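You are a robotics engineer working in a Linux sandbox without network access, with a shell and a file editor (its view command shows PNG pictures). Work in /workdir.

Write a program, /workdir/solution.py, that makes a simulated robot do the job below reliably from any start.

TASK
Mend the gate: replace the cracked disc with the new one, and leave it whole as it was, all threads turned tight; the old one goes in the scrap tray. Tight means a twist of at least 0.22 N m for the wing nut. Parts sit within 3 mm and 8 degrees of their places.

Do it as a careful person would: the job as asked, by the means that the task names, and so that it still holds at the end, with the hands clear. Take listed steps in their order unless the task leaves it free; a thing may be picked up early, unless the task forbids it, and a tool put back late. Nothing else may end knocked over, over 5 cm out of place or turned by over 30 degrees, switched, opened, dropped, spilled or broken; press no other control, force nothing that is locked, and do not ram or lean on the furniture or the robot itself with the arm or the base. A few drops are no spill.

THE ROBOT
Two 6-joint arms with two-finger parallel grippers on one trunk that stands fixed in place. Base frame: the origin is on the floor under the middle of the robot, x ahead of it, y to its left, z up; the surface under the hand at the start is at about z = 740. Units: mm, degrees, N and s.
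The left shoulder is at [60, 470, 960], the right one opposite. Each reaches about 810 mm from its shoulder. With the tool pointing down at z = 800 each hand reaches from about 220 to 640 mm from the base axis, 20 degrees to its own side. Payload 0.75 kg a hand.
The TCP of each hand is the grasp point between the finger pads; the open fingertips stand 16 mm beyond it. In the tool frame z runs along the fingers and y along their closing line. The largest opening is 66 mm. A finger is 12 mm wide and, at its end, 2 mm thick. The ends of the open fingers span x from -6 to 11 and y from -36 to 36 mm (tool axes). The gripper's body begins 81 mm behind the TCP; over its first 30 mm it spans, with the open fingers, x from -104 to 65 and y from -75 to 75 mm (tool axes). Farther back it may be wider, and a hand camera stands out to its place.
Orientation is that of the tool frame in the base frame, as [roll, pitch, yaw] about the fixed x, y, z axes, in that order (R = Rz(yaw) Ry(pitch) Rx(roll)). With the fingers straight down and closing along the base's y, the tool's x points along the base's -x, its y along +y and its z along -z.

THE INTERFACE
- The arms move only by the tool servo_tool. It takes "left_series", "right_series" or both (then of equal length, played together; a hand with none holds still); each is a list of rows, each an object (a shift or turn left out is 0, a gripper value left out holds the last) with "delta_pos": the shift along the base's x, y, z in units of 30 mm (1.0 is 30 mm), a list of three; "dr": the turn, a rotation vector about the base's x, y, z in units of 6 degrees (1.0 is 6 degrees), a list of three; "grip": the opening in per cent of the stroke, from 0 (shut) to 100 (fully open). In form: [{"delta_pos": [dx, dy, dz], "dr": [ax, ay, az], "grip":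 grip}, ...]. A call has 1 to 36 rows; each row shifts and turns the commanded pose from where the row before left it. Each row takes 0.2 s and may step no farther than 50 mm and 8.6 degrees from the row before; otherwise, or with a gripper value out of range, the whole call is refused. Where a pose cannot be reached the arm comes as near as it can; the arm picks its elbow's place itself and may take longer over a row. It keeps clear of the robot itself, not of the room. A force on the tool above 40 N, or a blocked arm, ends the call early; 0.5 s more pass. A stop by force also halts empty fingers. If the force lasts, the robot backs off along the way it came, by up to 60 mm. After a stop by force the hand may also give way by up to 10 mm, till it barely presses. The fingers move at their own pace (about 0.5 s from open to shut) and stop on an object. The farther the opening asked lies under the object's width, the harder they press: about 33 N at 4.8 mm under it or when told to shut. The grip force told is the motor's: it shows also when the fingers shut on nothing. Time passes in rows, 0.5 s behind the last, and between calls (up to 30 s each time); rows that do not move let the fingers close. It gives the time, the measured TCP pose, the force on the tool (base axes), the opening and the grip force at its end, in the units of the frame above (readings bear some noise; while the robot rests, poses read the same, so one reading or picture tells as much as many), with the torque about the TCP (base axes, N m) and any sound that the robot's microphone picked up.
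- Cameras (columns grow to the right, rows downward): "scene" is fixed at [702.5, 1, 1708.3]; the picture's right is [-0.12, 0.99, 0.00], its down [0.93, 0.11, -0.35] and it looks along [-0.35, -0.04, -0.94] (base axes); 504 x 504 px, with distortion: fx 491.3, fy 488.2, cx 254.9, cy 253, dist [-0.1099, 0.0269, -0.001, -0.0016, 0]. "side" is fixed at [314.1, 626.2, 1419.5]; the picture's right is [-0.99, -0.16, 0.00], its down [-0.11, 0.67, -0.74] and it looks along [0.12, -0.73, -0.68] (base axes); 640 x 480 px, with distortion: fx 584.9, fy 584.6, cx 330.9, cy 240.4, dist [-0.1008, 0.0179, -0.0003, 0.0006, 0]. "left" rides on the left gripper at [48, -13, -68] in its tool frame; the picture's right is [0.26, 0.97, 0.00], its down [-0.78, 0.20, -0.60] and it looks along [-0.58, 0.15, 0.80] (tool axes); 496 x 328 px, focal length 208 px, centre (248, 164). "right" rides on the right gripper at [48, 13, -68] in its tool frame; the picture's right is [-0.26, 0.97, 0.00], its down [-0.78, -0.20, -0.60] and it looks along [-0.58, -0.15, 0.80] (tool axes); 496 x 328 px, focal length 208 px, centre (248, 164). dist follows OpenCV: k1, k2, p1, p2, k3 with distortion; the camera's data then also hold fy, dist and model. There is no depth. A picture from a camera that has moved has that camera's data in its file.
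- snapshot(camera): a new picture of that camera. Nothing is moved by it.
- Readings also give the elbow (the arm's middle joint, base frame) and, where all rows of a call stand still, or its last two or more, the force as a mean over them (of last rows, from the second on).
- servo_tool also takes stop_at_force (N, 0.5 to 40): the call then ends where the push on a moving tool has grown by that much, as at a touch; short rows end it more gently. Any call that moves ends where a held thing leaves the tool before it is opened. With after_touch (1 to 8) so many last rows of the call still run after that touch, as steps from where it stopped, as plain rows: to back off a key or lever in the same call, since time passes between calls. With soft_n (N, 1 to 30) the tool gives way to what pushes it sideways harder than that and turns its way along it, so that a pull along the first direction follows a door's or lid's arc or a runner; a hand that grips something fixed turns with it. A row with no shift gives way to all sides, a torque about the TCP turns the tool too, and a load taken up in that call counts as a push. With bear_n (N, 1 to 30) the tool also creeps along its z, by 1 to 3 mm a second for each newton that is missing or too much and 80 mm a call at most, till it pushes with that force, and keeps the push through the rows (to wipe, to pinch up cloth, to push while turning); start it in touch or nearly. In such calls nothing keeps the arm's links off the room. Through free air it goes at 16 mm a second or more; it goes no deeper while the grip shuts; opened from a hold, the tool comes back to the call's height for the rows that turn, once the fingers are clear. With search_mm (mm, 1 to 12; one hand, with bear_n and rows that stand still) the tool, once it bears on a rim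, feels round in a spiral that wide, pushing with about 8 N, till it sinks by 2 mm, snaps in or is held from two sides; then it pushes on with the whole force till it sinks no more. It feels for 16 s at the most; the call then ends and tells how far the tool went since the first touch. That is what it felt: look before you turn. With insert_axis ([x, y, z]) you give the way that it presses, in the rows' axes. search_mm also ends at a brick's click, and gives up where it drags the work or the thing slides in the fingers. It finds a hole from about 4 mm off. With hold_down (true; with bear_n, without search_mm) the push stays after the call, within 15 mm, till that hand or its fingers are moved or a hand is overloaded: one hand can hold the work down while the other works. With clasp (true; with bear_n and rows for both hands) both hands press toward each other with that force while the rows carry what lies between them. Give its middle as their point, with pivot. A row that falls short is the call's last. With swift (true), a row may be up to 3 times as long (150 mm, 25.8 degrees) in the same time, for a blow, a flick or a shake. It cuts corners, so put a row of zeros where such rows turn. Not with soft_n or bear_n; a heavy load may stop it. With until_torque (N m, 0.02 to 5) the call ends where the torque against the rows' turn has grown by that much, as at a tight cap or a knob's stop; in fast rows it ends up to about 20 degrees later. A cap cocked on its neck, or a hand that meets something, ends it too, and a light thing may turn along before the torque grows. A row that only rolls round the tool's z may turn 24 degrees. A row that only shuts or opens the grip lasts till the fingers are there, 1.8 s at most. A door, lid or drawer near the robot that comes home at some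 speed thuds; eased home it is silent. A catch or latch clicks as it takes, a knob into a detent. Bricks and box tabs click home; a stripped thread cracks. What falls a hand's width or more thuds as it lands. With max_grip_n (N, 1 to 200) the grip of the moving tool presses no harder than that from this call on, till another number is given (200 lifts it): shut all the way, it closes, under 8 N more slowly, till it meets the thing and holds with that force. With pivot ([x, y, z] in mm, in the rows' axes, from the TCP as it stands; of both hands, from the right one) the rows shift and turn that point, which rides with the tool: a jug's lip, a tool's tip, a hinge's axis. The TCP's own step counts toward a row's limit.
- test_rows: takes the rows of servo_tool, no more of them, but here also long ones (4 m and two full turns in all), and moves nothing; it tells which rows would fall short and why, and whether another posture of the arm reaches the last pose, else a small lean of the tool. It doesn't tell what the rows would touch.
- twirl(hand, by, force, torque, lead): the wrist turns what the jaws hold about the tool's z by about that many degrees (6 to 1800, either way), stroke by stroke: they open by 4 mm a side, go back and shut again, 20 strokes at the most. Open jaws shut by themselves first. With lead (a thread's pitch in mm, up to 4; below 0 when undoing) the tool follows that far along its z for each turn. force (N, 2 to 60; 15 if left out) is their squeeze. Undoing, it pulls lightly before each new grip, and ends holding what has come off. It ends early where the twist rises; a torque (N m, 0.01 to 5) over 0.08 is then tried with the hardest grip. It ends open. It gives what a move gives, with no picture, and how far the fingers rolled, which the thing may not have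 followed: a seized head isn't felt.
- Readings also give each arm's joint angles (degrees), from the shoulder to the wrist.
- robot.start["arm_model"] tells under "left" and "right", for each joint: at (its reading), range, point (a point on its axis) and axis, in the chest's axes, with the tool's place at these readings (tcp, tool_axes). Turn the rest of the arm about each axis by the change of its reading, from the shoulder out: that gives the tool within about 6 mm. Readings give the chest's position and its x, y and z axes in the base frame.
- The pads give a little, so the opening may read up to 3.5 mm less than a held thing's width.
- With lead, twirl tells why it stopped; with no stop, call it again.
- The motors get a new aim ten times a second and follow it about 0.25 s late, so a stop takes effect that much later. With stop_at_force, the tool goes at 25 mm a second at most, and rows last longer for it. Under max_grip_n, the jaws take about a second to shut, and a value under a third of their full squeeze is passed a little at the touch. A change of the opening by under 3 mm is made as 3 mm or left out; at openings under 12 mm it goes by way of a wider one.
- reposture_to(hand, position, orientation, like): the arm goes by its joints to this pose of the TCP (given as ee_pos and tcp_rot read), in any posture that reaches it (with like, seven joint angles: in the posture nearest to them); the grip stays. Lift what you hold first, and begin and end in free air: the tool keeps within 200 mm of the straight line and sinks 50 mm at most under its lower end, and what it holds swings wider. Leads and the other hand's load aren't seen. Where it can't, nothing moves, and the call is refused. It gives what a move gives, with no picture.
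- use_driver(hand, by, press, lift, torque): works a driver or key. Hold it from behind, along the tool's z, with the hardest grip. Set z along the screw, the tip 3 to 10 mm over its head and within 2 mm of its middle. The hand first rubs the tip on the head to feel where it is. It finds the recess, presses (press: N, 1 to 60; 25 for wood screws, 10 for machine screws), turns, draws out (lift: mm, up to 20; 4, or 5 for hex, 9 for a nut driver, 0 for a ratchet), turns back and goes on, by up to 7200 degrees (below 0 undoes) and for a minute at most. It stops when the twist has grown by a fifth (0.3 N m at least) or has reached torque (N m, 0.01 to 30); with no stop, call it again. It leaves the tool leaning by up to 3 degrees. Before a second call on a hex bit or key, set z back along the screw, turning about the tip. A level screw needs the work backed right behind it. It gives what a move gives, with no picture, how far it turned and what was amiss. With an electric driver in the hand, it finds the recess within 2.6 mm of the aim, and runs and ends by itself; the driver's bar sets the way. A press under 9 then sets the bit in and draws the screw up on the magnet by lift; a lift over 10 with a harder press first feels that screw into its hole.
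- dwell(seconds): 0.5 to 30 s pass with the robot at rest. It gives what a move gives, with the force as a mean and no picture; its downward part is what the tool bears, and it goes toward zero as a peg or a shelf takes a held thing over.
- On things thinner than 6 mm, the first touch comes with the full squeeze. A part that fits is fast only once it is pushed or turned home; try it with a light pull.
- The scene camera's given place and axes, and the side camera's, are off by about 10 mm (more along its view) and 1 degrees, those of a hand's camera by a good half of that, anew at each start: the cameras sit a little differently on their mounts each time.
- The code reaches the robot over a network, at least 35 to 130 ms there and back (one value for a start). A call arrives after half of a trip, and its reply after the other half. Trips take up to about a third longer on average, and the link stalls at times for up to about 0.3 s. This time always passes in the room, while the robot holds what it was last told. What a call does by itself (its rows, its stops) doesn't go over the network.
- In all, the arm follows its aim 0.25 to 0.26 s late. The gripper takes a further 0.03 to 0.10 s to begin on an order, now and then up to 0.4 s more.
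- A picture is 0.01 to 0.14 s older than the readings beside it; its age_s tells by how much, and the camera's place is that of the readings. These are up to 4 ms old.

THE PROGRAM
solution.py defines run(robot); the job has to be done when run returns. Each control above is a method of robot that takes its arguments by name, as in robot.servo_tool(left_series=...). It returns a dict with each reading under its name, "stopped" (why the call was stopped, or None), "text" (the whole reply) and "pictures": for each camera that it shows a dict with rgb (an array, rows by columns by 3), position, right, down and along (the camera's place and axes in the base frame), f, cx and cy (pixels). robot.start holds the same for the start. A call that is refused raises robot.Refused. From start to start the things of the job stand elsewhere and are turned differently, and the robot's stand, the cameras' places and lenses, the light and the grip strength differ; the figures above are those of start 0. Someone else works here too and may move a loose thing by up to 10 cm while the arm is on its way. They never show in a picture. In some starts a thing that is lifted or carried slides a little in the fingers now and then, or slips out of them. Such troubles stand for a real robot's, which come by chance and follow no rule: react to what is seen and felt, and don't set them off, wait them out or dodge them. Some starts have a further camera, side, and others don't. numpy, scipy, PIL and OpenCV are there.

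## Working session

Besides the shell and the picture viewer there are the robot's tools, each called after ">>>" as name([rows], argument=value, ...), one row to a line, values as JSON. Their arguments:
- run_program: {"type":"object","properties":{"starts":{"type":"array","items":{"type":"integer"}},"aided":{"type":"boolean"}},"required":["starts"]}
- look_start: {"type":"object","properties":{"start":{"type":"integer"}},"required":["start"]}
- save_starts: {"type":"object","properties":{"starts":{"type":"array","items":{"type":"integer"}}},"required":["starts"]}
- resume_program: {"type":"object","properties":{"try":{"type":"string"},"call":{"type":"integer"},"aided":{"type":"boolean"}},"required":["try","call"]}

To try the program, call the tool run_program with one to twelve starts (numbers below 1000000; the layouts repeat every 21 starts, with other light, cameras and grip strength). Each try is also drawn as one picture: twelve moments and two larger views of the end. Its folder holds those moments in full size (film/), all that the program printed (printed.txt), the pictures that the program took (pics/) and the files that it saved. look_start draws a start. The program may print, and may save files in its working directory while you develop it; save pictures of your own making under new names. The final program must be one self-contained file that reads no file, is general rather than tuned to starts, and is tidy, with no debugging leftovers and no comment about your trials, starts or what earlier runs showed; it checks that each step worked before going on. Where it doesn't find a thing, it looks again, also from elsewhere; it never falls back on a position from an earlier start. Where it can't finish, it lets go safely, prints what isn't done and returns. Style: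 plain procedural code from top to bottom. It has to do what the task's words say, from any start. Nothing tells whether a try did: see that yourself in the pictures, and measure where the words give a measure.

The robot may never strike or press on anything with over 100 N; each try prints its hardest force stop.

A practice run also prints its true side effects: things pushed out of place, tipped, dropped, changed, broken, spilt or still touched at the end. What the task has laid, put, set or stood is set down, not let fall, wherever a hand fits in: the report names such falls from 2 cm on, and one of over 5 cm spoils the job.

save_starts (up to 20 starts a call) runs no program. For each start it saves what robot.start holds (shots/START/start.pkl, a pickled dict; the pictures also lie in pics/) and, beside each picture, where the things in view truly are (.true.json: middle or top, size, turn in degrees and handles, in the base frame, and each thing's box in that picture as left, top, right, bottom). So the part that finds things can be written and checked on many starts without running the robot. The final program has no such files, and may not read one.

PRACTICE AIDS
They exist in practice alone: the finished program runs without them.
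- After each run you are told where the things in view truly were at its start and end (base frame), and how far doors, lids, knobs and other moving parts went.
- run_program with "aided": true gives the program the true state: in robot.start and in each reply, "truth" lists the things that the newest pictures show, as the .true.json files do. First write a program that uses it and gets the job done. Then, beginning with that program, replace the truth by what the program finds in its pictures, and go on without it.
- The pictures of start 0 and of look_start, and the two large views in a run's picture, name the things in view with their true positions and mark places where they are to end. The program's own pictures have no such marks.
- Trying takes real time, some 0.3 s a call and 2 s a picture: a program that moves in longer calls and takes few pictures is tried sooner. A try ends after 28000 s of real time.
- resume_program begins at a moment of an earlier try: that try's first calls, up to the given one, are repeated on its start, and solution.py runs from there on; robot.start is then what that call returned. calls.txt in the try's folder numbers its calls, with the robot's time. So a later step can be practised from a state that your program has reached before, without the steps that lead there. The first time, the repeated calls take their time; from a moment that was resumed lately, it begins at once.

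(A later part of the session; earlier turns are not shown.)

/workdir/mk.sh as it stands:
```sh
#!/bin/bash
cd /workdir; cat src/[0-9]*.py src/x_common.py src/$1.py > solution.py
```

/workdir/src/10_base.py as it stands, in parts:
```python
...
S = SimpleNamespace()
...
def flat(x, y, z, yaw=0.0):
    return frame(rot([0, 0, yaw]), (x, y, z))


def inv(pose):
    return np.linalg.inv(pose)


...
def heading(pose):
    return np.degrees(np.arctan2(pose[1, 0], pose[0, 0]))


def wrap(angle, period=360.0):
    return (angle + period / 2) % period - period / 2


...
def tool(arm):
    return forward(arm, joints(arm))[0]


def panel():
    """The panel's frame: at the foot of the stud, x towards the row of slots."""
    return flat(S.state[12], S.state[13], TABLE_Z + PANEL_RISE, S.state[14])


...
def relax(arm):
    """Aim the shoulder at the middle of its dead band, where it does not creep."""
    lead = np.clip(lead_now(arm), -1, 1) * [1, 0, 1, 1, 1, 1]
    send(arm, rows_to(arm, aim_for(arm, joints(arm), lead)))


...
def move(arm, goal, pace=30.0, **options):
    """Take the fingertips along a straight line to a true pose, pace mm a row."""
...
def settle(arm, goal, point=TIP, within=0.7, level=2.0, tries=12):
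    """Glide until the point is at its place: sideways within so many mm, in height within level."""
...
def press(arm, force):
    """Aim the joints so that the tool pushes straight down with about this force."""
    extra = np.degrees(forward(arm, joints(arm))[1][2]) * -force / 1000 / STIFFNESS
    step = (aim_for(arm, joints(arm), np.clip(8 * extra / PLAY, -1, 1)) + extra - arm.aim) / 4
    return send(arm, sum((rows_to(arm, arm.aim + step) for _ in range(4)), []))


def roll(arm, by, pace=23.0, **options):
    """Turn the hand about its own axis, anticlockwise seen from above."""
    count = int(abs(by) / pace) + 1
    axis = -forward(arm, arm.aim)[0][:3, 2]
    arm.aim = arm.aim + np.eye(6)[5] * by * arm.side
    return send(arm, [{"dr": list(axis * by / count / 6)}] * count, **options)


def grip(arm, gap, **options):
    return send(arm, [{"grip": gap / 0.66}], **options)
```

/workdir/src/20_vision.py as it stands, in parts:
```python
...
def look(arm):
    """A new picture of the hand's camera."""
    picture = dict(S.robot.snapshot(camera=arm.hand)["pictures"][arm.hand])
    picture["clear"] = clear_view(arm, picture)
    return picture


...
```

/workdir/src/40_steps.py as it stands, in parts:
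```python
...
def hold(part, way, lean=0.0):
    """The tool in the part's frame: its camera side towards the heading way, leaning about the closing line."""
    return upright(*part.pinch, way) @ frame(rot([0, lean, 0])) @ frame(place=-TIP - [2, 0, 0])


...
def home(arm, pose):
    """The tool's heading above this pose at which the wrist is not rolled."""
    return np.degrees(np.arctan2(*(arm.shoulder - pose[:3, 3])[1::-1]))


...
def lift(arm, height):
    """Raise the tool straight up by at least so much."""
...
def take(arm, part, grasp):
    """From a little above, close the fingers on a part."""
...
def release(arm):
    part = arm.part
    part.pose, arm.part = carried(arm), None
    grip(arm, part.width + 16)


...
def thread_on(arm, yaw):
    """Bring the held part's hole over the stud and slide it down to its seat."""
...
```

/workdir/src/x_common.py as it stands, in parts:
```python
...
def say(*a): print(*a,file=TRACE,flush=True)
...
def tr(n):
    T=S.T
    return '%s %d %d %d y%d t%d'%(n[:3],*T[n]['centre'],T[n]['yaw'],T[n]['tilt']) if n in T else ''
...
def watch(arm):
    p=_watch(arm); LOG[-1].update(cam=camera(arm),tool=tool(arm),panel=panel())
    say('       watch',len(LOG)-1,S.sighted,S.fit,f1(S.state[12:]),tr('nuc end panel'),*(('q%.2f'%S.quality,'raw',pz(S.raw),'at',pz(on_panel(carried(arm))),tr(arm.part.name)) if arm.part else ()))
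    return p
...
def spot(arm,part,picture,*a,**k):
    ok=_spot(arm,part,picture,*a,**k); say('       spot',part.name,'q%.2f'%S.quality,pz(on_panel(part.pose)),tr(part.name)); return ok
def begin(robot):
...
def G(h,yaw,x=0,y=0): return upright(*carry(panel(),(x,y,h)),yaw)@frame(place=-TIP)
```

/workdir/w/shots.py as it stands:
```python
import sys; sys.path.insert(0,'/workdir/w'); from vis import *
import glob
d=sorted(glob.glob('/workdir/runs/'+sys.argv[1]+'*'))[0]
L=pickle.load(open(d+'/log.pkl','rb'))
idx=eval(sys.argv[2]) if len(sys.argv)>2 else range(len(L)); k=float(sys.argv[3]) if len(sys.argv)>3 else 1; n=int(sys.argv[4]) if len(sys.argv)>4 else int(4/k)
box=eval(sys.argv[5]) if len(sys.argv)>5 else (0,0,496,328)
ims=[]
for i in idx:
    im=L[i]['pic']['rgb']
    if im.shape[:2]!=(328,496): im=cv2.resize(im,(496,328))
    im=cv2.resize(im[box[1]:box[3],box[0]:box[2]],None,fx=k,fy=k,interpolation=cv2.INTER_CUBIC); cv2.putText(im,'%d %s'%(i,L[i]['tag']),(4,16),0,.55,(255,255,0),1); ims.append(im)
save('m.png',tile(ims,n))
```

View /workdir/runs/017_start0/film.png

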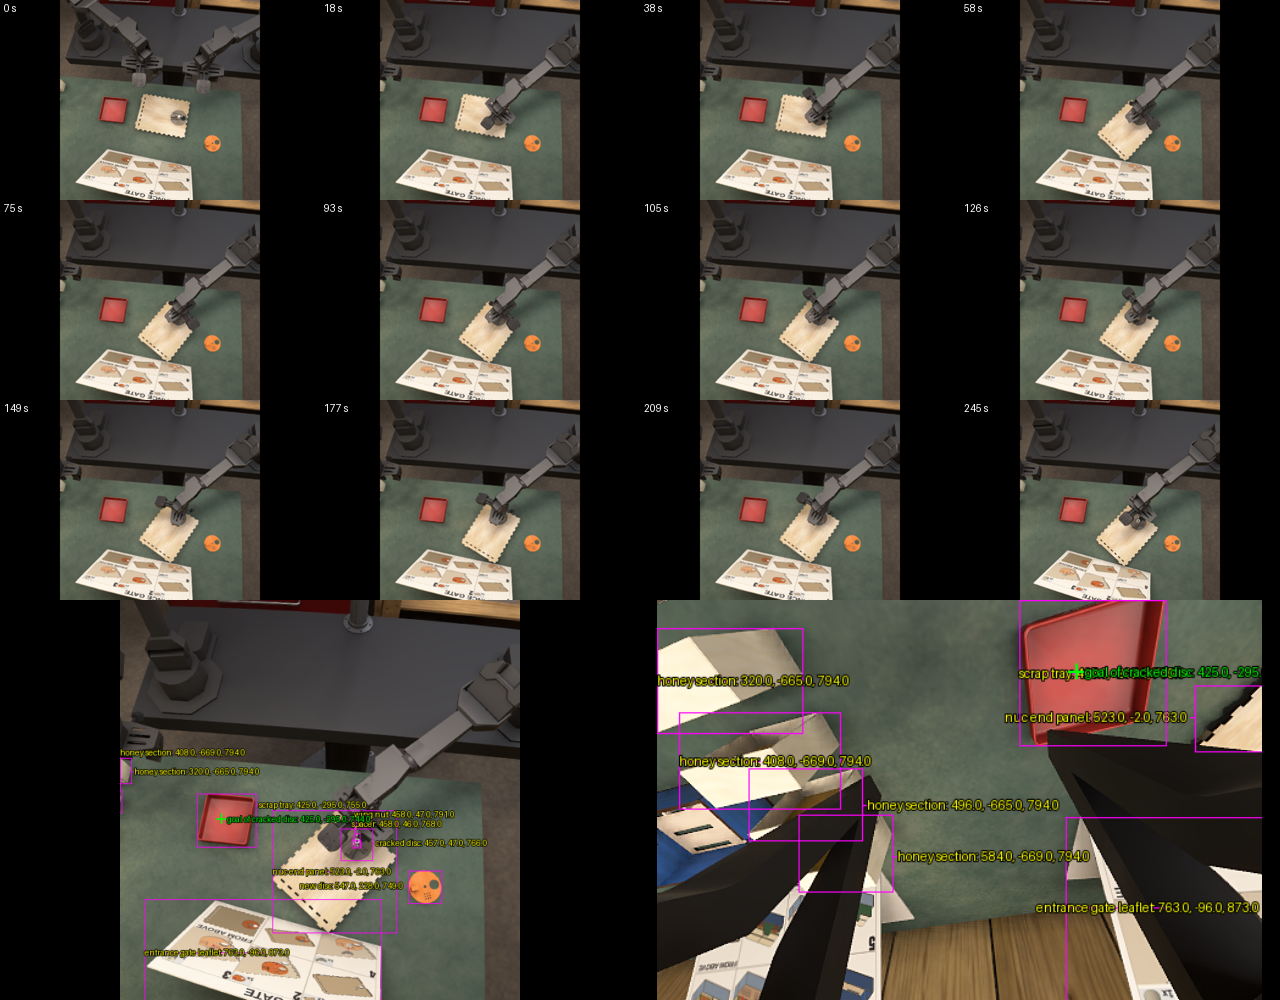

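```bash
cd /workdir; cut -c1-150 runs/017_start0/trace.txt | sed -n 31,78p; python w/shots.py 017_start0 "[4,5,6,7,8,9]" 1.2 3
```

```text
  36 grip      l [-0.2 0.5 22.2] tilt [-0.2 0.5] yaw -45 gap 46.0 Fz 0.2 Tz 0.01 lag 0.0    
  38 roll      l [1.2 0.8 22.5] tilt [-0.2 0.2] yaw 136 gap 46.0 Fz 1.2 Tz -0.03 lag -0.6    
       watch 5 True (151, 153) [433.9 51.5 -93.6] nuc 428 -31 763 y-94 t0
       spot wing nut q1.30 [0.1 0.2 19.9 111.6 1.1] win 433 50 787 y18 t0
  38 settle0   l [0.8 0.3 22.3] tilt [-0.2 0.2] yaw 136 gap 46.0 Fz 1.2 Tz -0.03 lag -0.6    
  40 grip      l [1.0 1.1 22.2] tilt [0.1 0.0] yaw 135 gap 12.1 Fz 3.8 Tz -0.06 lag -0.1    
  42 roll      l [0.7 1.4 22.6] tilt [0.2 0.2] yaw -46 gap 12.1 Fz 1.3 Tz -0.05 lag 0.7    
  43 grip      l [0.4 0.5 22.8] tilt [-0.0 0.3] yaw -45 gap 46.2 Fz 1.2 Tz -0.04 lag 0.1    
  45 roll      l [0.4 0.4 21.3] tilt [-0.0 0.2] yaw 136 gap 46.2 Fz 1.4 Tz 0.02 lag -0.8    
       watch 6 True (150, 153) [434.9 50.3 -93.9] nuc 429 -33 763 y-94 t0
       spot wing nut q1.30 [0.0 0.1 20.6 111.4 0.6] win 434 48 788 y-162 t0
  46 settle1   l [0.8 0.9 24.9] tilt [0.1 0.0] yaw 135 gap 46.2 Fz 0.2 Tz 0.03 lag -0.1  (1,)  
  48 grip      l [0.7 1.1 25.5] tilt [0.1 0.0] yaw 135 gap 12.1 Fz -0.5 Tz -0.02 lag -0.1    
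  50 roll      l [1.1 1.2 26.1] tilt [0.1 -0.1] yaw -45 gap 12.1 Fz 0.5 Tz -0.05 lag 0.9    
  51 grip      l [2.1 2.0 25.9] tilt [0.3 -0.3] yaw -45 gap 46.2 Fz 0.6 Tz -0.05 lag 0.1    
  53 roll      l [1.1 2.2 26.1] tilt [0.1 -0.3] yaw 136 gap 46.2 Fz 0.9 Tz 0.03 lag -0.7    
       watch 7 False (14, 162) [434.9 50.3 -93.9] nuc 500 -2 763 y-37 t0
       spot wing nut q1.33 [1.7 1.1 20.3 111.3 0.4] win 435 47 788 y18 t0
  54 settle1   l [-1.2 -0.2 22.7] tilt [-0.2 0.3] yaw 136 gap 46.2 Fz -0.2 Tz 0.09 lag -0.2  (1,)  
  55 grip      l [-1.9 -0.9 22.7] tilt [-0.3 0.5] yaw 135 gap 12.1 Fz 0.1 Tz -0.01 lag -0.0    
  58 roll      l [-1.5 -2.5 23.1] tilt [-0.5 0.7] yaw -45 gap 12.1 Fz 1.0 Tz -0.04 lag 0.6    
  59 grip      l [-1.6 -2.2 24.7] tilt [-0.5 0.8] yaw -45 gap 46.0 Fz 0.1 Tz -0.03 lag -0.1    
  61 roll      l [-1.7 -2.7 21.3] tilt [-0.5 0.7] yaw 136 gap 46.0 Fz -1.4 Tz 0.05 lag -0.4    
       watch 8 False (17, 134) [434.9 50.3 -93.9] nuc 497 2 763 y-37 t0
       spot wing nut q1.30 [-1.3 -2.0 20.3 112.0 1.3] win 433 51 789 y-161 t0
  63 settle1   l [0.9 -0.5 26.3] tilt [-0.3 0.2] yaw 136 gap 46.0 Fz -0.1 Tz 0.03 lag -0.2  (1,)  
  64 grip      l [1.3 0.2 28.0] tilt [-0.2 0.1] yaw 135 gap 12.1 Fz 0.4 Tz 0.0 lag -0.1    
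  66 roll      l [2.2 1.3 28.0] tilt [0.0 -0.1] yaw -45 gap 12.1 Fz 0.8 Tz -0.07 lag 0.6    
  67 grip      l [1.3 1.4 28.4] tilt [-0.0 0.0] yaw -45 gap 46.2 Fz 0.1 Tz 0.0 lag -0.1    
  69 roll      l [0.9 1.8 27.9] tilt [-0.0 0.0] yaw 136 gap 46.2 Fz -0.5 Tz -0.04 lag -0.7    
       watch 9 False (17, 165) [434.9 50.3 -93.9] nuc 502 0 763 y-34 t0
       spot wing nut q1.11 [1.9 0.7 23.4 113.3 1.4] win 434 45 789 y19 t0
  72 settle2   l [-0.6 -0.8 24.1] tilt [-0.4 0.4] yaw 136 gap 46.2 Fz 0.6 Tz 0.0 lag -0.1  (1,)  
  73 grip      l [-0.5 -0.1 24.2] tilt [-0.1 0.5] yaw 136 gap 12.1 Fz 4.3 Tz -0.02 lag -0.2    
  75 roll      l [2.2 -2.6 24.5] tilt [-0.2 0.2] yaw -45 gap 12.1 Fz 3.3 Tz -0.11 lag 0.4    
  76 grip      l [-0.5 -2.0 24.4] tilt [-0.5 0.6] yaw -45 gap 46.0 Fz 0.9 Tz 0.02 lag 0.2    
  78 roll      l [-1.0 -1.9 22.3] tilt [-0.4 0.5] yaw 136 gap 46.0 Fz 1.1 Tz 0.02 lag -0.6    
       watch 10 False (26, 158) [434.9 50.3 -93.9] nuc 501 3 763 y-33 t0
       spot wing nut q1.29 [1.5 -1.2 21.6 114.7 0.2] win 433 48 790 y-159 t0
  82 settle3   l [0.5 1.2 26.6] tilt [-0.0 0.0] yaw 136 gap 46.0 Fz -0.6 Tz 0.0 lag 0.2  (1, 2)  
  82 grip      l [-1.1 -0.5 26.1] tilt [-0.3 0.6] yaw 136 gap 12.1 Fz -0.2 Tz 0.02 lag 0.1    
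  85 roll      l [0.4 -0.8 28.0] tilt [-0.2 0.4] yaw -46 gap 12.1 Fz 0.4 Tz -0.07 lag 1.1    
  86 grip      l [0.6 -0.7 28.1] tilt [-0.2 0.4] yaw -45 gap 46.0 Fz 0.7 Tz -0.02 lag 0.3    
  88 roll      l [2.2 0.3 28.7] tilt [0.0 0.2] yaw 136 gap 46.0 Fz 0.0 Tz 0.01 lag -0.7    
       watch 11 False (4, 113) [434.9 50.3 -93.9] nuc 504 7 763 y-31 t0
       spot wing nut q1.30 [-0.4 0.1 22.2 114.2 0.8] win 435 49 790 y21 t0
  89 settle1   l [1.0 1.2 27.8] tilt [-0.0 0.0] yaw 136 gap 46.0 Fz 1.1 Tz 0.03 lag -0.3  (1,)  
  90 grip      l [0.2 1.8 27.8] tilt [-0.1 0.1] yaw 136 gap 11.9 Fz 4.8 Tz 0.03 lag -0.2    
```

View /workdir/w/m.png

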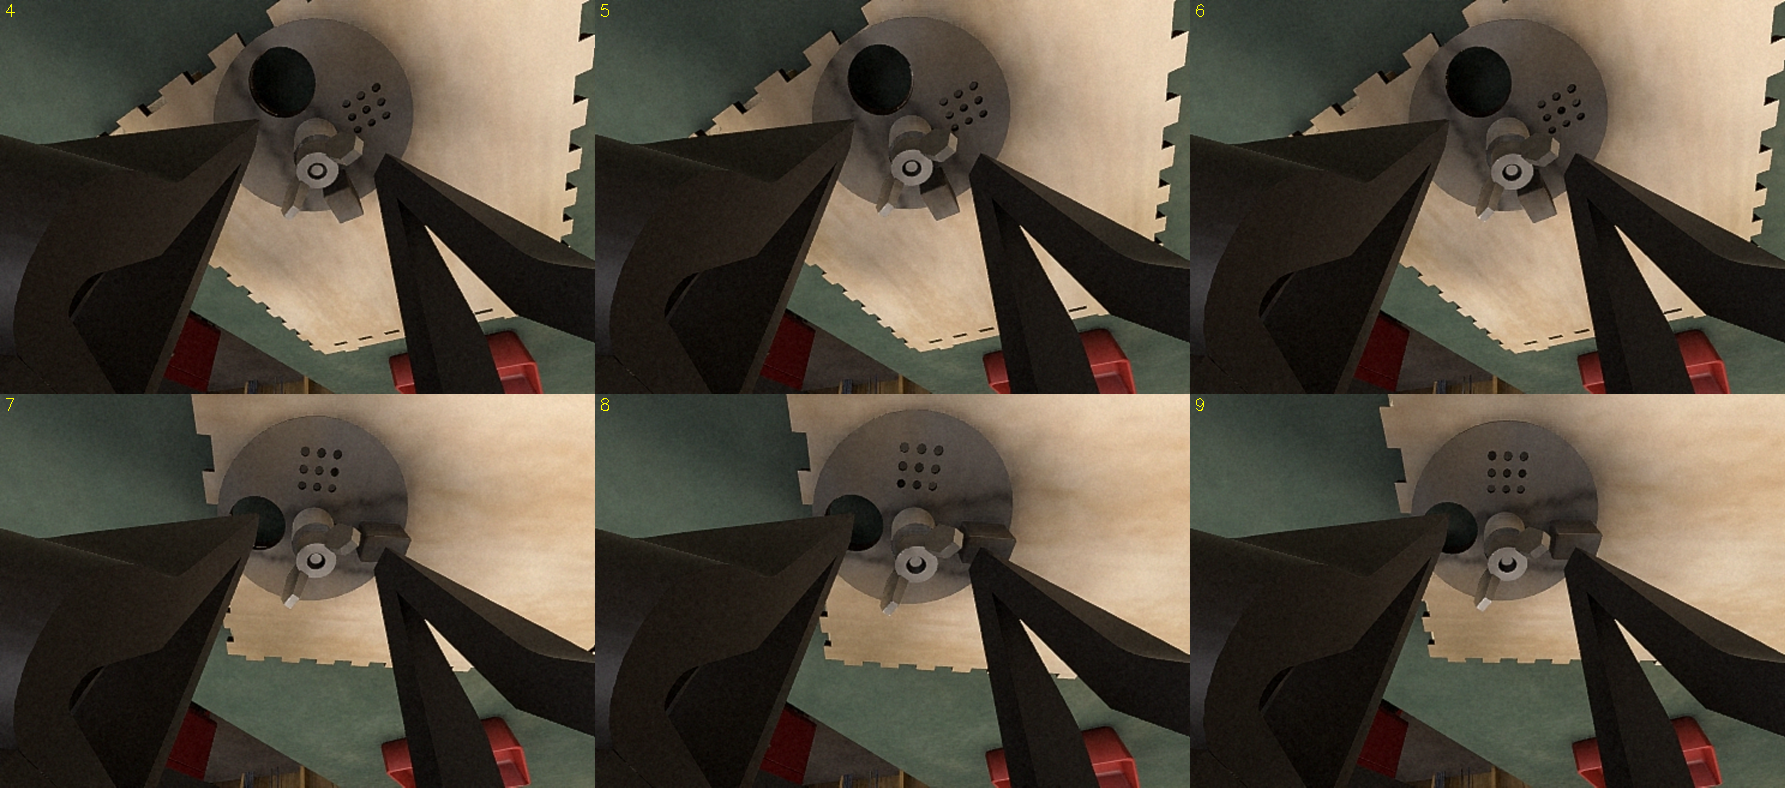

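```bash
cd /workdir; cat > src/x9.py <<'E'
def off_nut(arm,nut):
    mid=home(arm,panel())
    yaw=mid-60+wrap(heading(panel())-(mid-60),180)
    move(arm,G(70,yaw),gap=30); watch(arm); move(arm,G(48,yaw),12); relax(arm); spot(arm,nut,watch(arm))
    settle(arm,G(40,yaw),within=1.5,level=4); watch(arm)
    for k in range(14):
        settle(arm,G(22.5+min(k*.5,4),yaw),within=1.5)
        grip(arm,0)
        by=mid+90-yaw
        press(arm,3 if k else 8)
        if k==0:
            roll(arm,60,8); by-=60
        roll(arm,by); relax(arm); grip(arm,46); roll(arm,-180); yaw=mid-90
        nut.pose=panel()@flat(0,0,min(25,19+.5*(k+1)),yaw-20-heading(panel()))
        spot(arm,nut,watch(arm),2,30,2)
def experiment(robot):
    arm,other=begin(robot); nut,spacer,disc=S.parts
    off_nut(arm,nut)
    say('=== nut')
    way=0 if abs(wrap(heading(nut.pose)-home(arm,panel())+90))<90 else 180
    take(arm,nut,hold(nut,way)); watch(arm); lift(arm,12); watch(arm)
    say('=== insert')
    move(arm,panel()@flat(-10,-10,42,180+way)@inv(arm.held),10); relax(arm); watch(arm)
    ok=thread_on(arm,180+way); print('insert',ok)
    release(arm); spot(arm,nut,watch(arm),2)
    say('=== tighten')
    mid=home(arm,panel()); yaw=mid+60+wrap(heading(nut.pose)-(mid+60),180)
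    grip(arm,46); roll(arm,wrap(yaw-mid)-wrap(heading(tool(arm))-mid))
    for k in range(16):
        settle(arm,G(max(22.5,27-k*.5),yaw),within=1.5)
        grip(arm,0); press(arm,3)
        stop=roll(arm,mid-90-yaw,8,until_torque=0.12); relax(arm); grip(arm,46)
        nut.pose=panel()@flat(0,0,max(19,25-.5*(k+1)),heading(tool(arm))+20-heading(panel()))
        spot(arm,nut,watch(arm),2,30,3)
        if stop and k>5: break
        roll(arm,90-wrap(heading(tool(arm))-mid)); yaw=mid+90
    say('=== final')
    yaw=mid+60+wrap(heading(nut.pose)-(mid+60),180); roll(arm,wrap(yaw-mid)-wrap(heading(tool(arm))-mid))
    settle(arm,G(22.5,yaw),within=1.5); grip(arm,0); press(arm,10)
    for k in range(30):
        if roll(arm,-5,2.6): break
        if k%3==2: look(arm); say(tr('wing nut'),tr('cracked disc'),tr('nuc end panel'))
    relax(arm); grip(arm,46)
    lift(arm,40); watch(arm); say(tr('wing nut'),tr('cracked disc'),tr('spacer'))
E
./mk.sh x9
```

```text
(no output)
```

>>> run_program(starts=[0], aided=true)

```text
start 0: the program ran to its end; ended at 441 s after 312 calls; force stops 0; side effects: none; picture: runs/018_start0/film.png
truly, at the start (base frame, mm): nuc end panel middle [427.0, -33.0, 763.0], turned -95.0 degrees; new disc middle [547.0, 228.0, 749.0], turned -72.0 degrees; spacer middle [434.0, 48.0, 768.0], turned -95.0 degrees; wing nut middle [434.0, 48.0, 786.0], turned -95.0 degrees; cracked disc middle [434.0, 48.0, 766.0], turned -95.0 degrees; scrap top [425.0, -295.0, 744.0], turned -90.0 degrees; scrap tray middle [425.0, -295.0, 755.0], turned -90.0 degrees; entrance gate leaflet middle [745.0, -91.0, 873.0], turned -95.0 degrees
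truly, at the end (base frame, mm): nuc end panel middle [419.0, -20.0, 763.0], turned -94.0 degrees; new disc middle [547.0, 228.0, 749.0], turned -72.0 degrees; spacer middle [424.0, 61.0, 768.0], turned -94.0 degrees; wing nut middle [425.0, 61.0, 786.0], turned -107.0 degrees; cracked disc middle [425.0, 61.0, 766.0], turned -94.0 degrees; scrap top [425.0, -295.0, 744.0], turned -90.0 degrees; scrap tray middle [425.0, -295.0, 755.0], turned -90.0 degrees; honey section middle [408.0, -669.0, 794.0], turned -91.0 degrees; honey section middle [320.0, -665.0, 794.0], turned -88.0 degrees; honey section middle [496.0, -665.0, 794.0], turned -89.0 degrees; entrance gate leaflet middle [745.0, -91.0, 873.0], turned -95.0 degrees; honey section middle [584.0, -669.0, 794.0], turned -92.0 degrees
insert True
```

```bash
cd /workdir; f=runs/018_start0/trace.txt; sed '/=== nut/q' $f | grep -E 'watch|spot' | cut -c1-120 | tail -28; sed -n '/=== nut/,/=== tighten/p' $f | cut -c1-190;  sed -n '/=== tighten/,$p' $f | grep -vE 'gap 4[56]|settle' | cut -c1-230
```

```text
       watch 3 True (146, 149) [434.4 50.8 -95.0] nuc 427 -32 763 y-95 t0
       spot wing nut q1.35 [0.0 0.1 19.1 113.8 0.6] win 434 49 786 y19 t0
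       watch 4 True (155, 157) [434.3 51.1 -95.1] nuc 426 -31 763 y-95 t0
       spot wing nut q1.31 [0.1 0.1 19.3 113.3 0.6] win 434 49 787 y-162 t0
       watch 5 True (149, 153) [434.0 51.6 -94.9] nuc 426 -31 763 y-95 t0
       spot wing nut q1.26 [0.3 -0.2 19.6 112.7 0.5] win 433 50 787 y18 t0
       watch 6 True (150, 155) [433.6 52.2 -94.9] nuc 426 -30 763 y-95 t0
       spot wing nut q1.25 [0.5 -0.2 19.7 113.2 0.5] win 433 50 788 y-161 t0
       watch 7 True (147, 150) [433.7 53.0 -94.9] nuc 426 -29 763 y-95 t0
       spot wing nut q1.25 [-0.1 0.1 21.0 113.3 0.7] win 433 51 788 y18 t0
       watch 8 True (156, 160) [434.7 52.4 -95.1] nuc 427 -30 763 y-95 t0
       spot wing nut q1.23 [0.7 -0.2 20.7 113.2 1.0] win 434 50 789 y-161 t0
       watch 9 True (158, 161) [433.4 54.1 -94.9] nuc 426 -29 763 y-95 t0
       spot wing nut q1.24 [0.3 0.1 21.6 113.1 0.7] win 433 52 789 y19 t0
       watch 10 True (159, 162) [434.4 54.4 -95.2] nuc 427 -28 763 y-95 t0
       spot wing nut q1.23 [0.7 -0.3 21.6 113.3 1.3] win 434 52 790 y-161 t0
       watch 11 True (158, 161) [435.2 53.5 -95.1] nuc 427 -29 763 y-95 t0
       spot wing nut q1.20 [0.4 0.1 22.4 113.3 0.7] win 434 52 790 y19 t0
       watch 12 True (163, 166) [434.0 55.5 -94.9] nuc 427 -27 763 y-95 t0
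       spot wing nut q1.35 [0.1 0.3 23.4 113.3 1.2] win 433 54 791 y-161 t0
       watch 13 True (159, 164) [434.2 55.4 -94.9] nuc 427 -27 763 y-95 t0
       spot wing nut q1.33 [0.5 -0.3 23.3 112.5 1.0] win 434 53 791 y19 t0
       watch 14 True (155, 157) [433.9 55.5 -94.9] nuc 427 -27 763 y-95 t0
       spot wing nut q1.38 [0.4 -0.1 24.0 113.0 0.6] win 433 54 792 y-161 t0
       watch 15 True (148, 152) [433.5 56.2 -94.6] nuc 426 -26 763 y-95 t0
       spot wing nut q1.38 [-0.3 -0.0 24.6 113.6 1.1] win 433 55 792 y19 t0
       watch 16 True (154, 156) [432.4 57.0 -94.3] nuc 426 -26 763 y-94 t0
       spot wing nut q1.32 [0.0 -0.2 24.6 113.4 1.1] win 431 55 792 y-161 t0
=== nut
 161 settle2   l [1.2 -0.2 46.3] tilt [1.5 -1.0] yaw 114 gap 46.2 Fz -0.8 Tz -0.01 lag -0.2  (1, 2)  
       watch 17 True (103, 103) [432.2 57.4 -94.7] nuc 426 -26 763 y-94 t0
       spot wing nut q1.14 [0.3 -0.6 23.6 113.0 0.3] win 431 55 792 y-161 t0
 167 settle4   l [0.9 -2.8 23.9] tilt [-0.1 0.0] yaw 113 gap 46.2 Fz -0.5 Tz 0.0 lag -0.5  (1,)  
       watch 18 True (69, 69) [431.9 57.5 -94.7] nuc 426 -26 763 y-94 t0
       spot wing nut q1.07 [0.2 -0.5 24.5 113.3 1.0] win 431 55 792 y-161 t0
 169 settle2   l [0.2 -2.2 25.7] tilt [-1.0 -0.3] yaw 114 gap 46.2 Fz -2.0 Tz -0.04 lag -0.7  (1,)  
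       watch 19 True (71, 71) [432.7 57.5 -94.8] nuc 426 -26 763 y-94 t0
       spot wing nut q1.03 [0.5 -0.8 24.2 113.1 0.7] win 431 55 792 y-161 t0
 170 grip      l [2.4 -1.2 29.5] tilt [-0.7 -0.7] yaw 113 gap 12.8 Fz -0.6 Tz 0.01 lag -0.4    
       watch 20 False (38, 47) [432.7 57.5 -94.8] nuc 426 -27 763 y-94 t0 q0.99 raw [3.3 -0.2 18.4 -1.2 3.2] at [0.9 1.7 27.1 114.8 2.2] win 432 54 793 y-160 t0
 172 lift      l [3.0 -0.5 42.7] tilt [-1.3 -0.1] yaw 114 gap 12.8 Fz -1.4 Tz 0.0 lag -0.2 part [1.5 2.3 40.3 115.0 2.1] (1,)  
       watch 21 True (50, 58) [432.9 56.4 -94.8] nuc 426 -27 763 y-94 t0 q1.06 raw [2.8 0.1 19.4 -0.9 2.7] at [0.5 1.5 39.4 114.9 1.8] win 433 53 806 y-160 t1
=== insert
 176 move      l [-7.8 -10.1 45.5] tilt [0.4 -3.0] yaw 179 gap 12.8 Fz -3.8 Tz -0.04 lag -0.4 part [-10.7 -10.1 42.5 -179.5 0.2]   
       watch 22 True (127, 142) [432.8 55.7 -94.6] nuc 426 -27 763 y-94 t0 q1.19 raw [1.4 1.2 21.1 -4.4 3.9] at [-9.4 -8.8 40.5 -176.1 4.7] win 423 65 809 y-94 t2
 180 settle2   l [1.0 -0.9 37.7] tilt [-3.8 -0.4] yaw 176 gap 12.8 Fz -2.0 Tz 0.03 lag -1.1 part [-0.3 0.1 32.6 -179.3 0.2] (1, 2)  
       watch 23 True (114, 130) [432.8 56.0 -94.7] nuc 426 -27 763 y-94 t0 q0.97 raw [1.8 0.4 20.2 -0.9 1.2] at [-0.4 -0.1 32.6 178.8 1.9] win 432 55 801 y-98 t4
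 182 glide     l [1.7 -0.7 29.6] tilt [-2.7 -0.1] yaw 178 gap 12.8 Fz 0.0 Tz -0.02 lag -0.3 part [0.1 -0.1 24.9 -179.7 1.0] (1,)  
       watch 24 True (113, 126) [432.5 56.4 -94.6] nuc 426 -26 763 y-94 t0 q1.02 raw [2.0 0.3 19.9 -0.5 1.3] at [0.3 0.1 25.2 179.2 1.9] win 432 55 793 y-96 t3
 184 grip      l [1.1 -1.2 27.5] tilt [-2.6 -0.0] yaw 178 gap 29.7 Fz -0.1 Tz 0.01 lag -0.3    
       watch 25 True (141, 142) [432.3 56.6 -94.7] nuc 426 -26 763 y-94 t0
       spot wing nut q1.10 [0.5 0.2 23.7 178.3 0.8] win 432 55 792 y-96 t0
=== tighten
=== tighten
 189 grip      l [-0.1 0.2 27.8] tilt [-1.3 1.3] yaw -1 gap 12.8 Fz -1.6 Tz 0.03 lag -0.3    
 191 press     l [-0.1 0.2 27.6] tilt [-1.3 1.3] yaw -1 gap 12.8 Fz 11.9 Tz -0.09 lag -0.1    
 198 roll      l [-0.1 0.1 26.4] tilt [-1.2 1.2] yaw 138 gap 13.0 Fz 9.4 Tz 0.06 lag -1.0    
       watch 26 True (147, 151) [431.7 58.1 -94.5] nuc 425 -25 763 y-94 t0
       spot wing nut q1.42 [0.3 0.1 23.7 138.1 0.6] win 431 56 791 y44 t0
 206 grip      l [-0.5 0.7 24.7] tilt [-1.0 1.0] yaw -43 gap 13.0 Fz 0.4 Tz -0.01 lag -0.5    
 207 press     l [-0.6 0.8 24.6] tilt [-0.9 1.0] yaw -43 gap 13.0 Fz 10.6 Tz -0.08 lag -0.1    
 214 roll      l [-0.1 -0.3 23.6] tilt [-0.7 0.8] yaw 138 gap 12.8 Fz 9.0 Tz 0.08 lag -1.0    
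       watch 27 True (152, 157) [432.0 58.1 -94.6] nuc 425 -25 763 y-94 t0
       spot wing nut q1.42 [0.2 -0.1 23.2 140.4 0.2] win 431 56 791 y-134 t0
 220 grip      l [0.7 1.3 26.1] tilt [-0.5 0.5] yaw -43 gap 12.8 Fz 0.9 Tz -0.04 lag -0.1    
 222 press     l [0.7 1.3 26.0] tilt [-0.5 0.6] yaw -43 gap 12.8 Fz 10.4 Tz -0.01 lag -0.3    
 229 roll      l [0.2 0.9 25.3] tilt [-0.3 0.5] yaw 138 gap 12.8 Fz 11.5 Tz -0.02 lag -1.2    
       watch 28 True (165, 168) [432.8 57.6 -94.9] nuc 426 -25 763 y-94 t0
       spot wing nut q1.26 [0.1 0.0 22.7 143.2 0.7] win 432 56 790 y49 t0
 236 grip      l [0.6 0.7 25.8] tilt [-0.2 0.1] yaw -43 gap 12.8 Fz 0.1 Tz 0.03 lag -0.2    
 237 press     l [0.5 0.8 25.6] tilt [-0.2 0.1] yaw -43 gap 12.8 Fz 13.1 Tz -0.13 lag -0.2    
 244 roll      l [-0.6 0.7 24.2] tilt [0.1 0.1] yaw 138 gap 11.9 Fz 8.9 Tz 0.01 lag -0.9    
       watch 29 True (161, 167) [433.1 57.4 -95.0] nuc 426 -25 763 y-94 t0
       spot wing nut q1.35 [0.6 -0.0 22.0 159.6 1.4] win 432 55 790 y-115 t0
 251 grip      l [-1.1 0.0 24.3] tilt [0.1 -0.0] yaw -43 gap 12.1 Fz 1.5 Tz 0.01 lag -0.2    
 252 press     l [-1.1 0.1 24.2] tilt [0.0 -0.1] yaw -43 gap 12.1 Fz 13.1 Tz -0.07 lag -0.0    
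 259 roll      l [-0.6 -1.8 23.6] tilt [0.3 0.1] yaw 139 gap 12.1 Fz 13.3 Tz -0.02 lag -1.5    
       watch 30 True (155, 159) [431.5 59.2 -94.8] nuc 425 -23 763 y-94 t0
       spot wing nut q1.10 [0.1 -0.1 21.9 160.8 1.0] win 431 57 789 y67 t0
 266 grip      l [-0.3 -0.0 27.3] tilt [-0.1 0.0] yaw -43 gap 12.1 Fz 0.2 Tz 0.0 lag -0.6    
 268 press     l [-0.3 -0.1 27.1] tilt [-0.2 -0.0] yaw -42 gap 12.1 Fz 7.1 Tz 0.0 lag -0.4    
 275 roll      l [-1.0 -0.4 26.2] tilt [0.4 -0.0] yaw 138 gap 12.1 Fz 12.6 Tz 0.05 lag -1.1    
       watch 31 True (163, 168) [431.1 59.9 -94.9] nuc 424 -23 763 y-94 t0
       spot wing nut q1.00 [0.9 -0.4 20.2 158.8 1.3] win 430 58 789 y-113 t0
 282 grip      l [-0.6 -0.7 24.0] tilt [0.4 -0.5] yaw -43 gap 12.1 Fz 1.2 Tz 0.06 lag -0.4    
 283 press     l [-0.8 -0.8 23.8] tilt [0.2 -0.6] yaw -42 gap 12.1 Fz 9.9 Tz -0.06 lag -0.0    
 291 roll      l [-1.7 -1.0 23.4] tilt [0.6 -0.4] yaw 138 gap 12.1 Fz 10.0 Tz 0.03 lag -0.9    
       watch 32 True (156, 161) [429.9 61.2 -94.7] nuc 423 -21 763 y-94 t0
       spot wing nut q0.97 [0.1 -0.2 21.0 161.0 1.0] win 429 59 788 y67 t0
 298 grip      l [-0.0 1.2 25.2] tilt [0.7 -0.6] yaw -43 gap 12.1 Fz 0.0 Tz 0.05 lag -0.3    
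 299 press     l [-0.0 1.0 25.0] tilt [0.7 -0.6] yaw -43 gap 12.1 Fz 9.6 Tz -0.04 lag -0.2    
 305 roll      l [0.4 -0.5 24.2] tilt [0.8 -0.7] yaw 138 gap 12.1 Fz 11.3 Tz 0.1 lag -1.4    
       watch 33 True (160, 163) [429.7 61.3 -94.6] nuc 423 -21 763 y-94 t0
       spot wing nut q1.04 [0.6 -0.1 19.6 161.2 1.0] win 429 60 788 y-113 t0
 314 grip      l [-1.1 -0.6 21.0] tilt [0.7 -0.9] yaw -43 gap 12.1 Fz 1.3 Tz 0.0 lag -0.1    
 315 press     l [-1.5 -1.2 21.0] tilt [0.7 -0.8] yaw -43 gap 12.1 Fz 8.5 Tz -0.02 lag -0.2    
 324 roll      l [-1.5 -1.9 20.1] tilt [0.7 -0.7] yaw 137 gap 12.1 Fz 13.0 Tz 0.07 lag -0.9    
       watch 34 True (156, 161) [428.1 62.9 -94.5] nuc 421 -20 763 y-94 t0
       spot wing nut q1.09 [0.2 0.1 20.1 160.9 1.4] win 427 61 787 y67 t0
 330 grip      l [2.0 0.1 24.8] tilt [0.7 -0.8] yaw -43 gap 12.1 Fz 0.2 Tz -0.03 lag -0.4    
 331 press     l [1.4 -0.2 24.6] tilt [0.6 -0.8] yaw -43 gap 12.1 Fz 9.1 Tz -0.03 lag 0.0    
 337 roll      l [-0.4 0.9 23.9] tilt [0.8 -0.6] yaw 138 gap 12.1 Fz 13.2 Tz 0.04 lag -0.8    
       watch 35 True (157, 161) [428.1 62.5 -94.4] nuc 421 -20 763 y-94 t0
       spot wing nut q1.03 [0.6 -0.4 18.6 159.6 1.4] win 427 61 787 y-114 t0
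 345 grip      l [0.1 1.6 23.6] tilt [0.8 -1.4] yaw -43 gap 12.1 Fz 2.2 Tz 0.0 lag -0.2    
 346 press     l [-0.0 1.5 23.5] tilt [0.8 -1.4] yaw -43 gap 12.1 Fz 8.6 Tz 0.04 lag 0.0    
 355 roll      l [-0.1 -0.6 22.4] tilt [0.7 -1.3] yaw 137 gap 12.1 Fz 13.7 Tz 0.0 lag -0.7    
       watch 36 True (157, 162) [428.1 62.6 -94.7] nuc 421 -20 763 y-94 t0
       spot wing nut q1.06 [0.4 -0.2 18.6 161.2 0.8] win 427 61 786 y67 t0
 361 grip      l [-0.7 0.5 24.0] tilt [0.9 -1.2] yaw -43 gap 12.1 Fz -1.2 Tz 0.0 lag 0.2    
 363 press     l [-1.4 -0.4 23.9] tilt [0.8 -0.9] yaw -43 gap 12.1 Fz 8.4 Tz 0.0 lag -0.2    
 371 roll      l [-1.0 -1.3 22.9] tilt [1.2 -1.3] yaw 144 gap 12.1 Fz -0.5 Tz -0.12 lag 0.0   stopped in row 23 (left hand): the torque grew by the amount asked; the commanded pose is now the measured one stopped in row 23 (left h
       watch 37 True (167, 170) [426.2 64.7 -94.3] nuc 420 -18 763 y-94 t0
       spot wing nut q1.20 [0.5 -0.4 18.1 166.7 1.4] win 425 63 786 y-107 t0
=== final
 401 grip      l [5.5 3.5 42.4] tilt [-0.4 0.3] yaw -13 gap 0.0 Fz 0.6 Tz 0.04 lag -0.8    
 402 press     l [3.4 0.4 39.3] tilt [-2.7 2.7] yaw -12 gap 0.0 Fz 7.9 Tz -0.04 lag -0.5    
 403 roll      l [3.1 0.9 39.2] tilt [-2.8 2.6] yaw -17 gap 0.0 Fz 8.1 Tz 0.05 lag -1.0    
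 404 roll      l [1.8 1.0 38.6] tilt [-2.8 2.9] yaw -22 gap 0.0 Fz 7.8 Tz 0.07 lag -1.1    
 405 roll      l [-1.2 -0.4 30.8] tilt [-3.4 3.7] yaw -27 gap 0.0 Fz 4.1 Tz 0.02 lag -1.0    
win 425 61 786 y-107 t0 cra 425 61 766 y-94 t0 nuc 419 -20 763 y-94 t0
 407 roll      l [-1.8 -0.4 30.0] tilt [-3.3 3.9] yaw -32 gap 0.0 Fz 10.1 Tz 0.03 lag -1.3    
 408 roll      l [-1.6 -0.3 29.9] tilt [-3.2 3.8] yaw -37 gap 0.0 Fz 7.5 Tz -0.03 lag -1.2    
 409 roll      l [-1.8 -0.5 30.0] tilt [-3.3 4.1] yaw -42 gap 0.0 Fz 3.4 Tz 0.04 lag -1.2    
win 425 61 786 y-107 t0 cra 425 61 766 y-94 t0 nuc 419 -20 763 y-94 t0
 410 roll      l [-1.5 0.0 29.8] tilt [-3.1 4.1] yaw -46 gap 0.0 Fz 6.9 Tz 0.03 lag -1.5    
 411 roll      l [-1.4 0.4 29.8] tilt [-2.9 4.2] yaw -52 gap 0.0 Fz 6.2 Tz 0.0 lag -1.3    
 412 roll      l [-1.2 0.7 29.8] tilt [-2.7 4.1] yaw -57 gap 0.0 Fz 9.5 Tz 0.0 lag -1.5    
win 425 61 786 y-107 t0 cra 425 61 766 y-94 t0 nuc 419 -20 763 y-94 t0
 413 roll      l [-1.2 0.7 29.8] tilt [-2.7 4.1] yaw -62 gap 0.0 Fz 9.5 Tz 0.05 lag -1.6    
 414 roll      l [-1.1 0.8 29.7] tilt [-2.5 4.2] yaw -67 gap 0.0 Fz 9.5 Tz 0.03 lag -1.5    
 415 roll      l [-0.9 0.9 29.7] tilt [-2.3 4.1] yaw -71 gap 0.0 Fz 9.6 Tz 0.04 lag -1.9    
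win 425 61 786 y-107 t0 cra 425 61 766 y-94 t0 nuc 419 -20 763 y-94 t0
 416 roll      l [-0.9 1.1 29.7] tilt [-2.1 4.1] yaw -77 gap 0.0 Fz 7.1 Tz 0.01 lag -1.9    
 418 roll      l [-0.7 0.9 29.9] tilt [-2.0 4.1] yaw -82 gap 0.0 Fz 9.6 Tz -0.04 lag -1.9    
 419 roll      l [-0.7 1.0 29.9] tilt [-2.0 4.1] yaw -87 gap 0.0 Fz 11.1 Tz 0.01 lag -1.9    
win 425 61 786 y-107 t0 cra 425 61 766 y-94 t0 nuc 419 -20 763 y-94 t0
 420 roll      l [-0.7 0.9 29.9] tilt [-1.9 4.0] yaw -92 gap 0.0 Fz 6.5 Tz 0.05 lag -1.8    
 421 roll      l [-0.7 1.1 29.8] tilt [-1.8 4.0] yaw -97 gap 0.0 Fz 8.8 Tz -0.02 lag -1.9    
 422 roll      l [-0.7 1.2 29.8] tilt [-1.7 3.9] yaw -102 gap 0.0 Fz 8.4 Tz -0.01 lag -1.8    
win 425 61 786 y-107 t0 cra 425 61 766 y-94 t0 nuc 419 -20 763 y-94 t0
 423 roll      l [-0.7 1.2 29.8] tilt [-1.6 3.9] yaw -107 gap 0.0 Fz 6.9 Tz 0.0 lag -1.9    
 424 roll      l [-0.7 1.3 30.0] tilt [-1.4 3.7] yaw -112 gap 0.0 Fz 5.7 Tz 0.03 lag -2.0    
 425 roll      l [-0.7 1.4 29.8] tilt [-1.4 3.6] yaw -117 gap 0.0 Fz 10.1 Tz 0.01 lag -1.9    
win 425 61 786 y-107 t0 cra 425 61 766 y-94 t0 nuc 419 -20 763 y-94 t0
 426 roll      l [-0.6 1.4 29.8] tilt [-1.3 3.4] yaw -122 gap 0.0 Fz 5.9 Tz 0.01 lag -1.9    
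 427 roll      l [-0.6 1.4 29.9] tilt [-1.2 3.4] yaw -126 gap 0.0 Fz 5.9 Tz 0.03 lag -2.0    
 428 roll      l [-0.6 1.5 29.8] tilt [-1.1 3.3] yaw -132 gap 0.0 Fz 9.0 Tz -0.04 lag -1.9    
win 425 61 786 y-107 t0 cra 425 61 766 y-94 t0 nuc 419 -20 763 y-94 t0
 430 roll      l [-0.5 1.6 29.8] tilt [-1.1 3.2] yaw -137 gap 0.0 Fz 9.4 Tz -0.01 lag -1.8    
 431 roll      l [-0.3 1.3 29.9] tilt [-1.1 3.2] yaw -142 gap 0.0 Fz 5.7 Tz -0.02 lag -2.0    
 432 roll      l [0.1 1.0 29.9] tilt [-1.0 2.9] yaw -147 gap 0.0 Fz 9.7 Tz 0.0 lag -1.9    
win 425 61 786 y-107 t0 cra 425 61 766 y-94 t0 nuc 419 -20 763 y-94 t0
 433 roll      l [0.3 0.7 29.9] tilt [-1.1 2.9] yaw -152 gap 0.0 Fz 7.8 Tz 0.01 lag -2.0    
 434 roll      l [0.8 0.3 30.0] tilt [-1.0 2.8] yaw -156 gap 0.0 Fz 7.3 Tz 0.03 lag -2.2    
 435 roll      l [1.4 -0.1 29.7] tilt [-1.1 2.7] yaw -162 gap 0.0 Fz 5.3 Tz 0.02 lag -1.9    
win 425 61 786 y-107 t0 cra 425 61 766 y-94 t0 nuc 419 -20 763 y-94 t0
       watch 48 True (162, 167) [425.9 63.0 -93.9] nuc 419 -20 763 y-94 t0
win 425 61 786 y-107 t0 cra 425 61 766 y-94 t0 spa 424 61 768 y-94 t0
```

```bash
cd /workdir; f=runs/018_start0/trace.txt; grep -B7 -A5 '=== final' $f | cut -c1-420; grep -n -B3 -A22 ' 371\.' runs/018_start0/calls.txt | cut -c1-200 | head -60
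```

```text
 360 settle1   l [-1.4 -0.3 23.9] tilt [0.7 -1.0] yaw -43 gap 46.2 Fz 0.3 Tz -0.01 lag 0.2  (1, 2)  
 361 grip      l [-0.7 0.5 24.0] tilt [0.9 -1.2] yaw -43 gap 12.1 Fz -1.2 Tz 0.0 lag 0.2    
 363 press     l [-1.4 -0.4 23.9] tilt [0.8 -0.9] yaw -43 gap 12.1 Fz 8.4 Tz 0.0 lag -0.2    
 371 roll      l [-1.0 -1.3 22.9] tilt [1.2 -1.3] yaw 144 gap 12.1 Fz -0.5 Tz -0.12 lag 0.0   stopped in row 23 (left hand): the torque grew by the amount asked; the commanded pose is now the measured one stopped in row 23 (left hand): the torque grew by the amount asked; the commanded pose is now the measured one
 373 grip      l [-1.2 -1.8 23.7] tilt [1.1 -1.2] yaw 144 gap 46.2 Fz -3.0 Tz 0.02 lag -0.6    
       watch 37 True (167, 170) [426.2 64.7 -94.3] nuc 420 -18 763 y-94 t0
       spot wing nut q1.20 [0.5 -0.4 18.1 166.7 1.4] win 425 63 786 y-107 t0
=== final
 376 roll      l [4.5 3.9 43.3] tilt [0.4 -0.9] yaw -14 gap 46.2 Fz 0.7 Tz 0.0 lag 0.3    
 400 settle11  l [6.4 4.2 43.6] tilt [-0.4 0.2] yaw -13 gap 46.2 Fz 2.3 Tz 0.01 lag -1.0  (1,)  
 401 grip      l [5.5 3.5 42.4] tilt [-0.4 0.3] yaw -13 gap 0.0 Fz 0.6 Tz 0.04 lag -0.8    
 402 press     l [3.4 0.4 39.3] tilt [-2.7 2.7] yaw -12 gap 0.0 Fz 7.9 Tz -0.04 lag -0.5    
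 403 roll      l [3.1 0.9 39.2] tilt [-2.8 2.6] yaw -17 gap 0.0 Fz 8.1 Tz 0.05 lag -1.0    
246-246 360.4 s servo_tool
247-247 361.4 s servo_tool
248-248 362.8 s servo_tool
249:249 371.1 s servo_tool
250:250 371.9 s servo_tool
251-251 372.9 s servo_tool
252-252 373.1 s snapshot
253-253 375.7 s servo_tool
254-254 377.6 s servo_tool
255-255 379.4 s servo_tool
256-256 381.4 s servo_tool
257-257 383.5 s servo_tool
258-258 385.5 s servo_tool
259-259 387.6 s servo_tool
260-260 389.6 s servo_tool
261-261 391.7 s servo_tool
262-262 393.7 s servo_tool
263-263 395.8 s servo_tool
264-264 397.8 s servo_tool
265-265 399.8 s servo_tool
266-266 400.9 s servo_tool
267-267 402.3 s servo_tool
268-268 403.4 s servo_tool
269-269 404.4 s servo_tool
270-270 405.4 s servo_tool
271-271 405.6 s snapshot
272-272 406.6 s servo_tool
```

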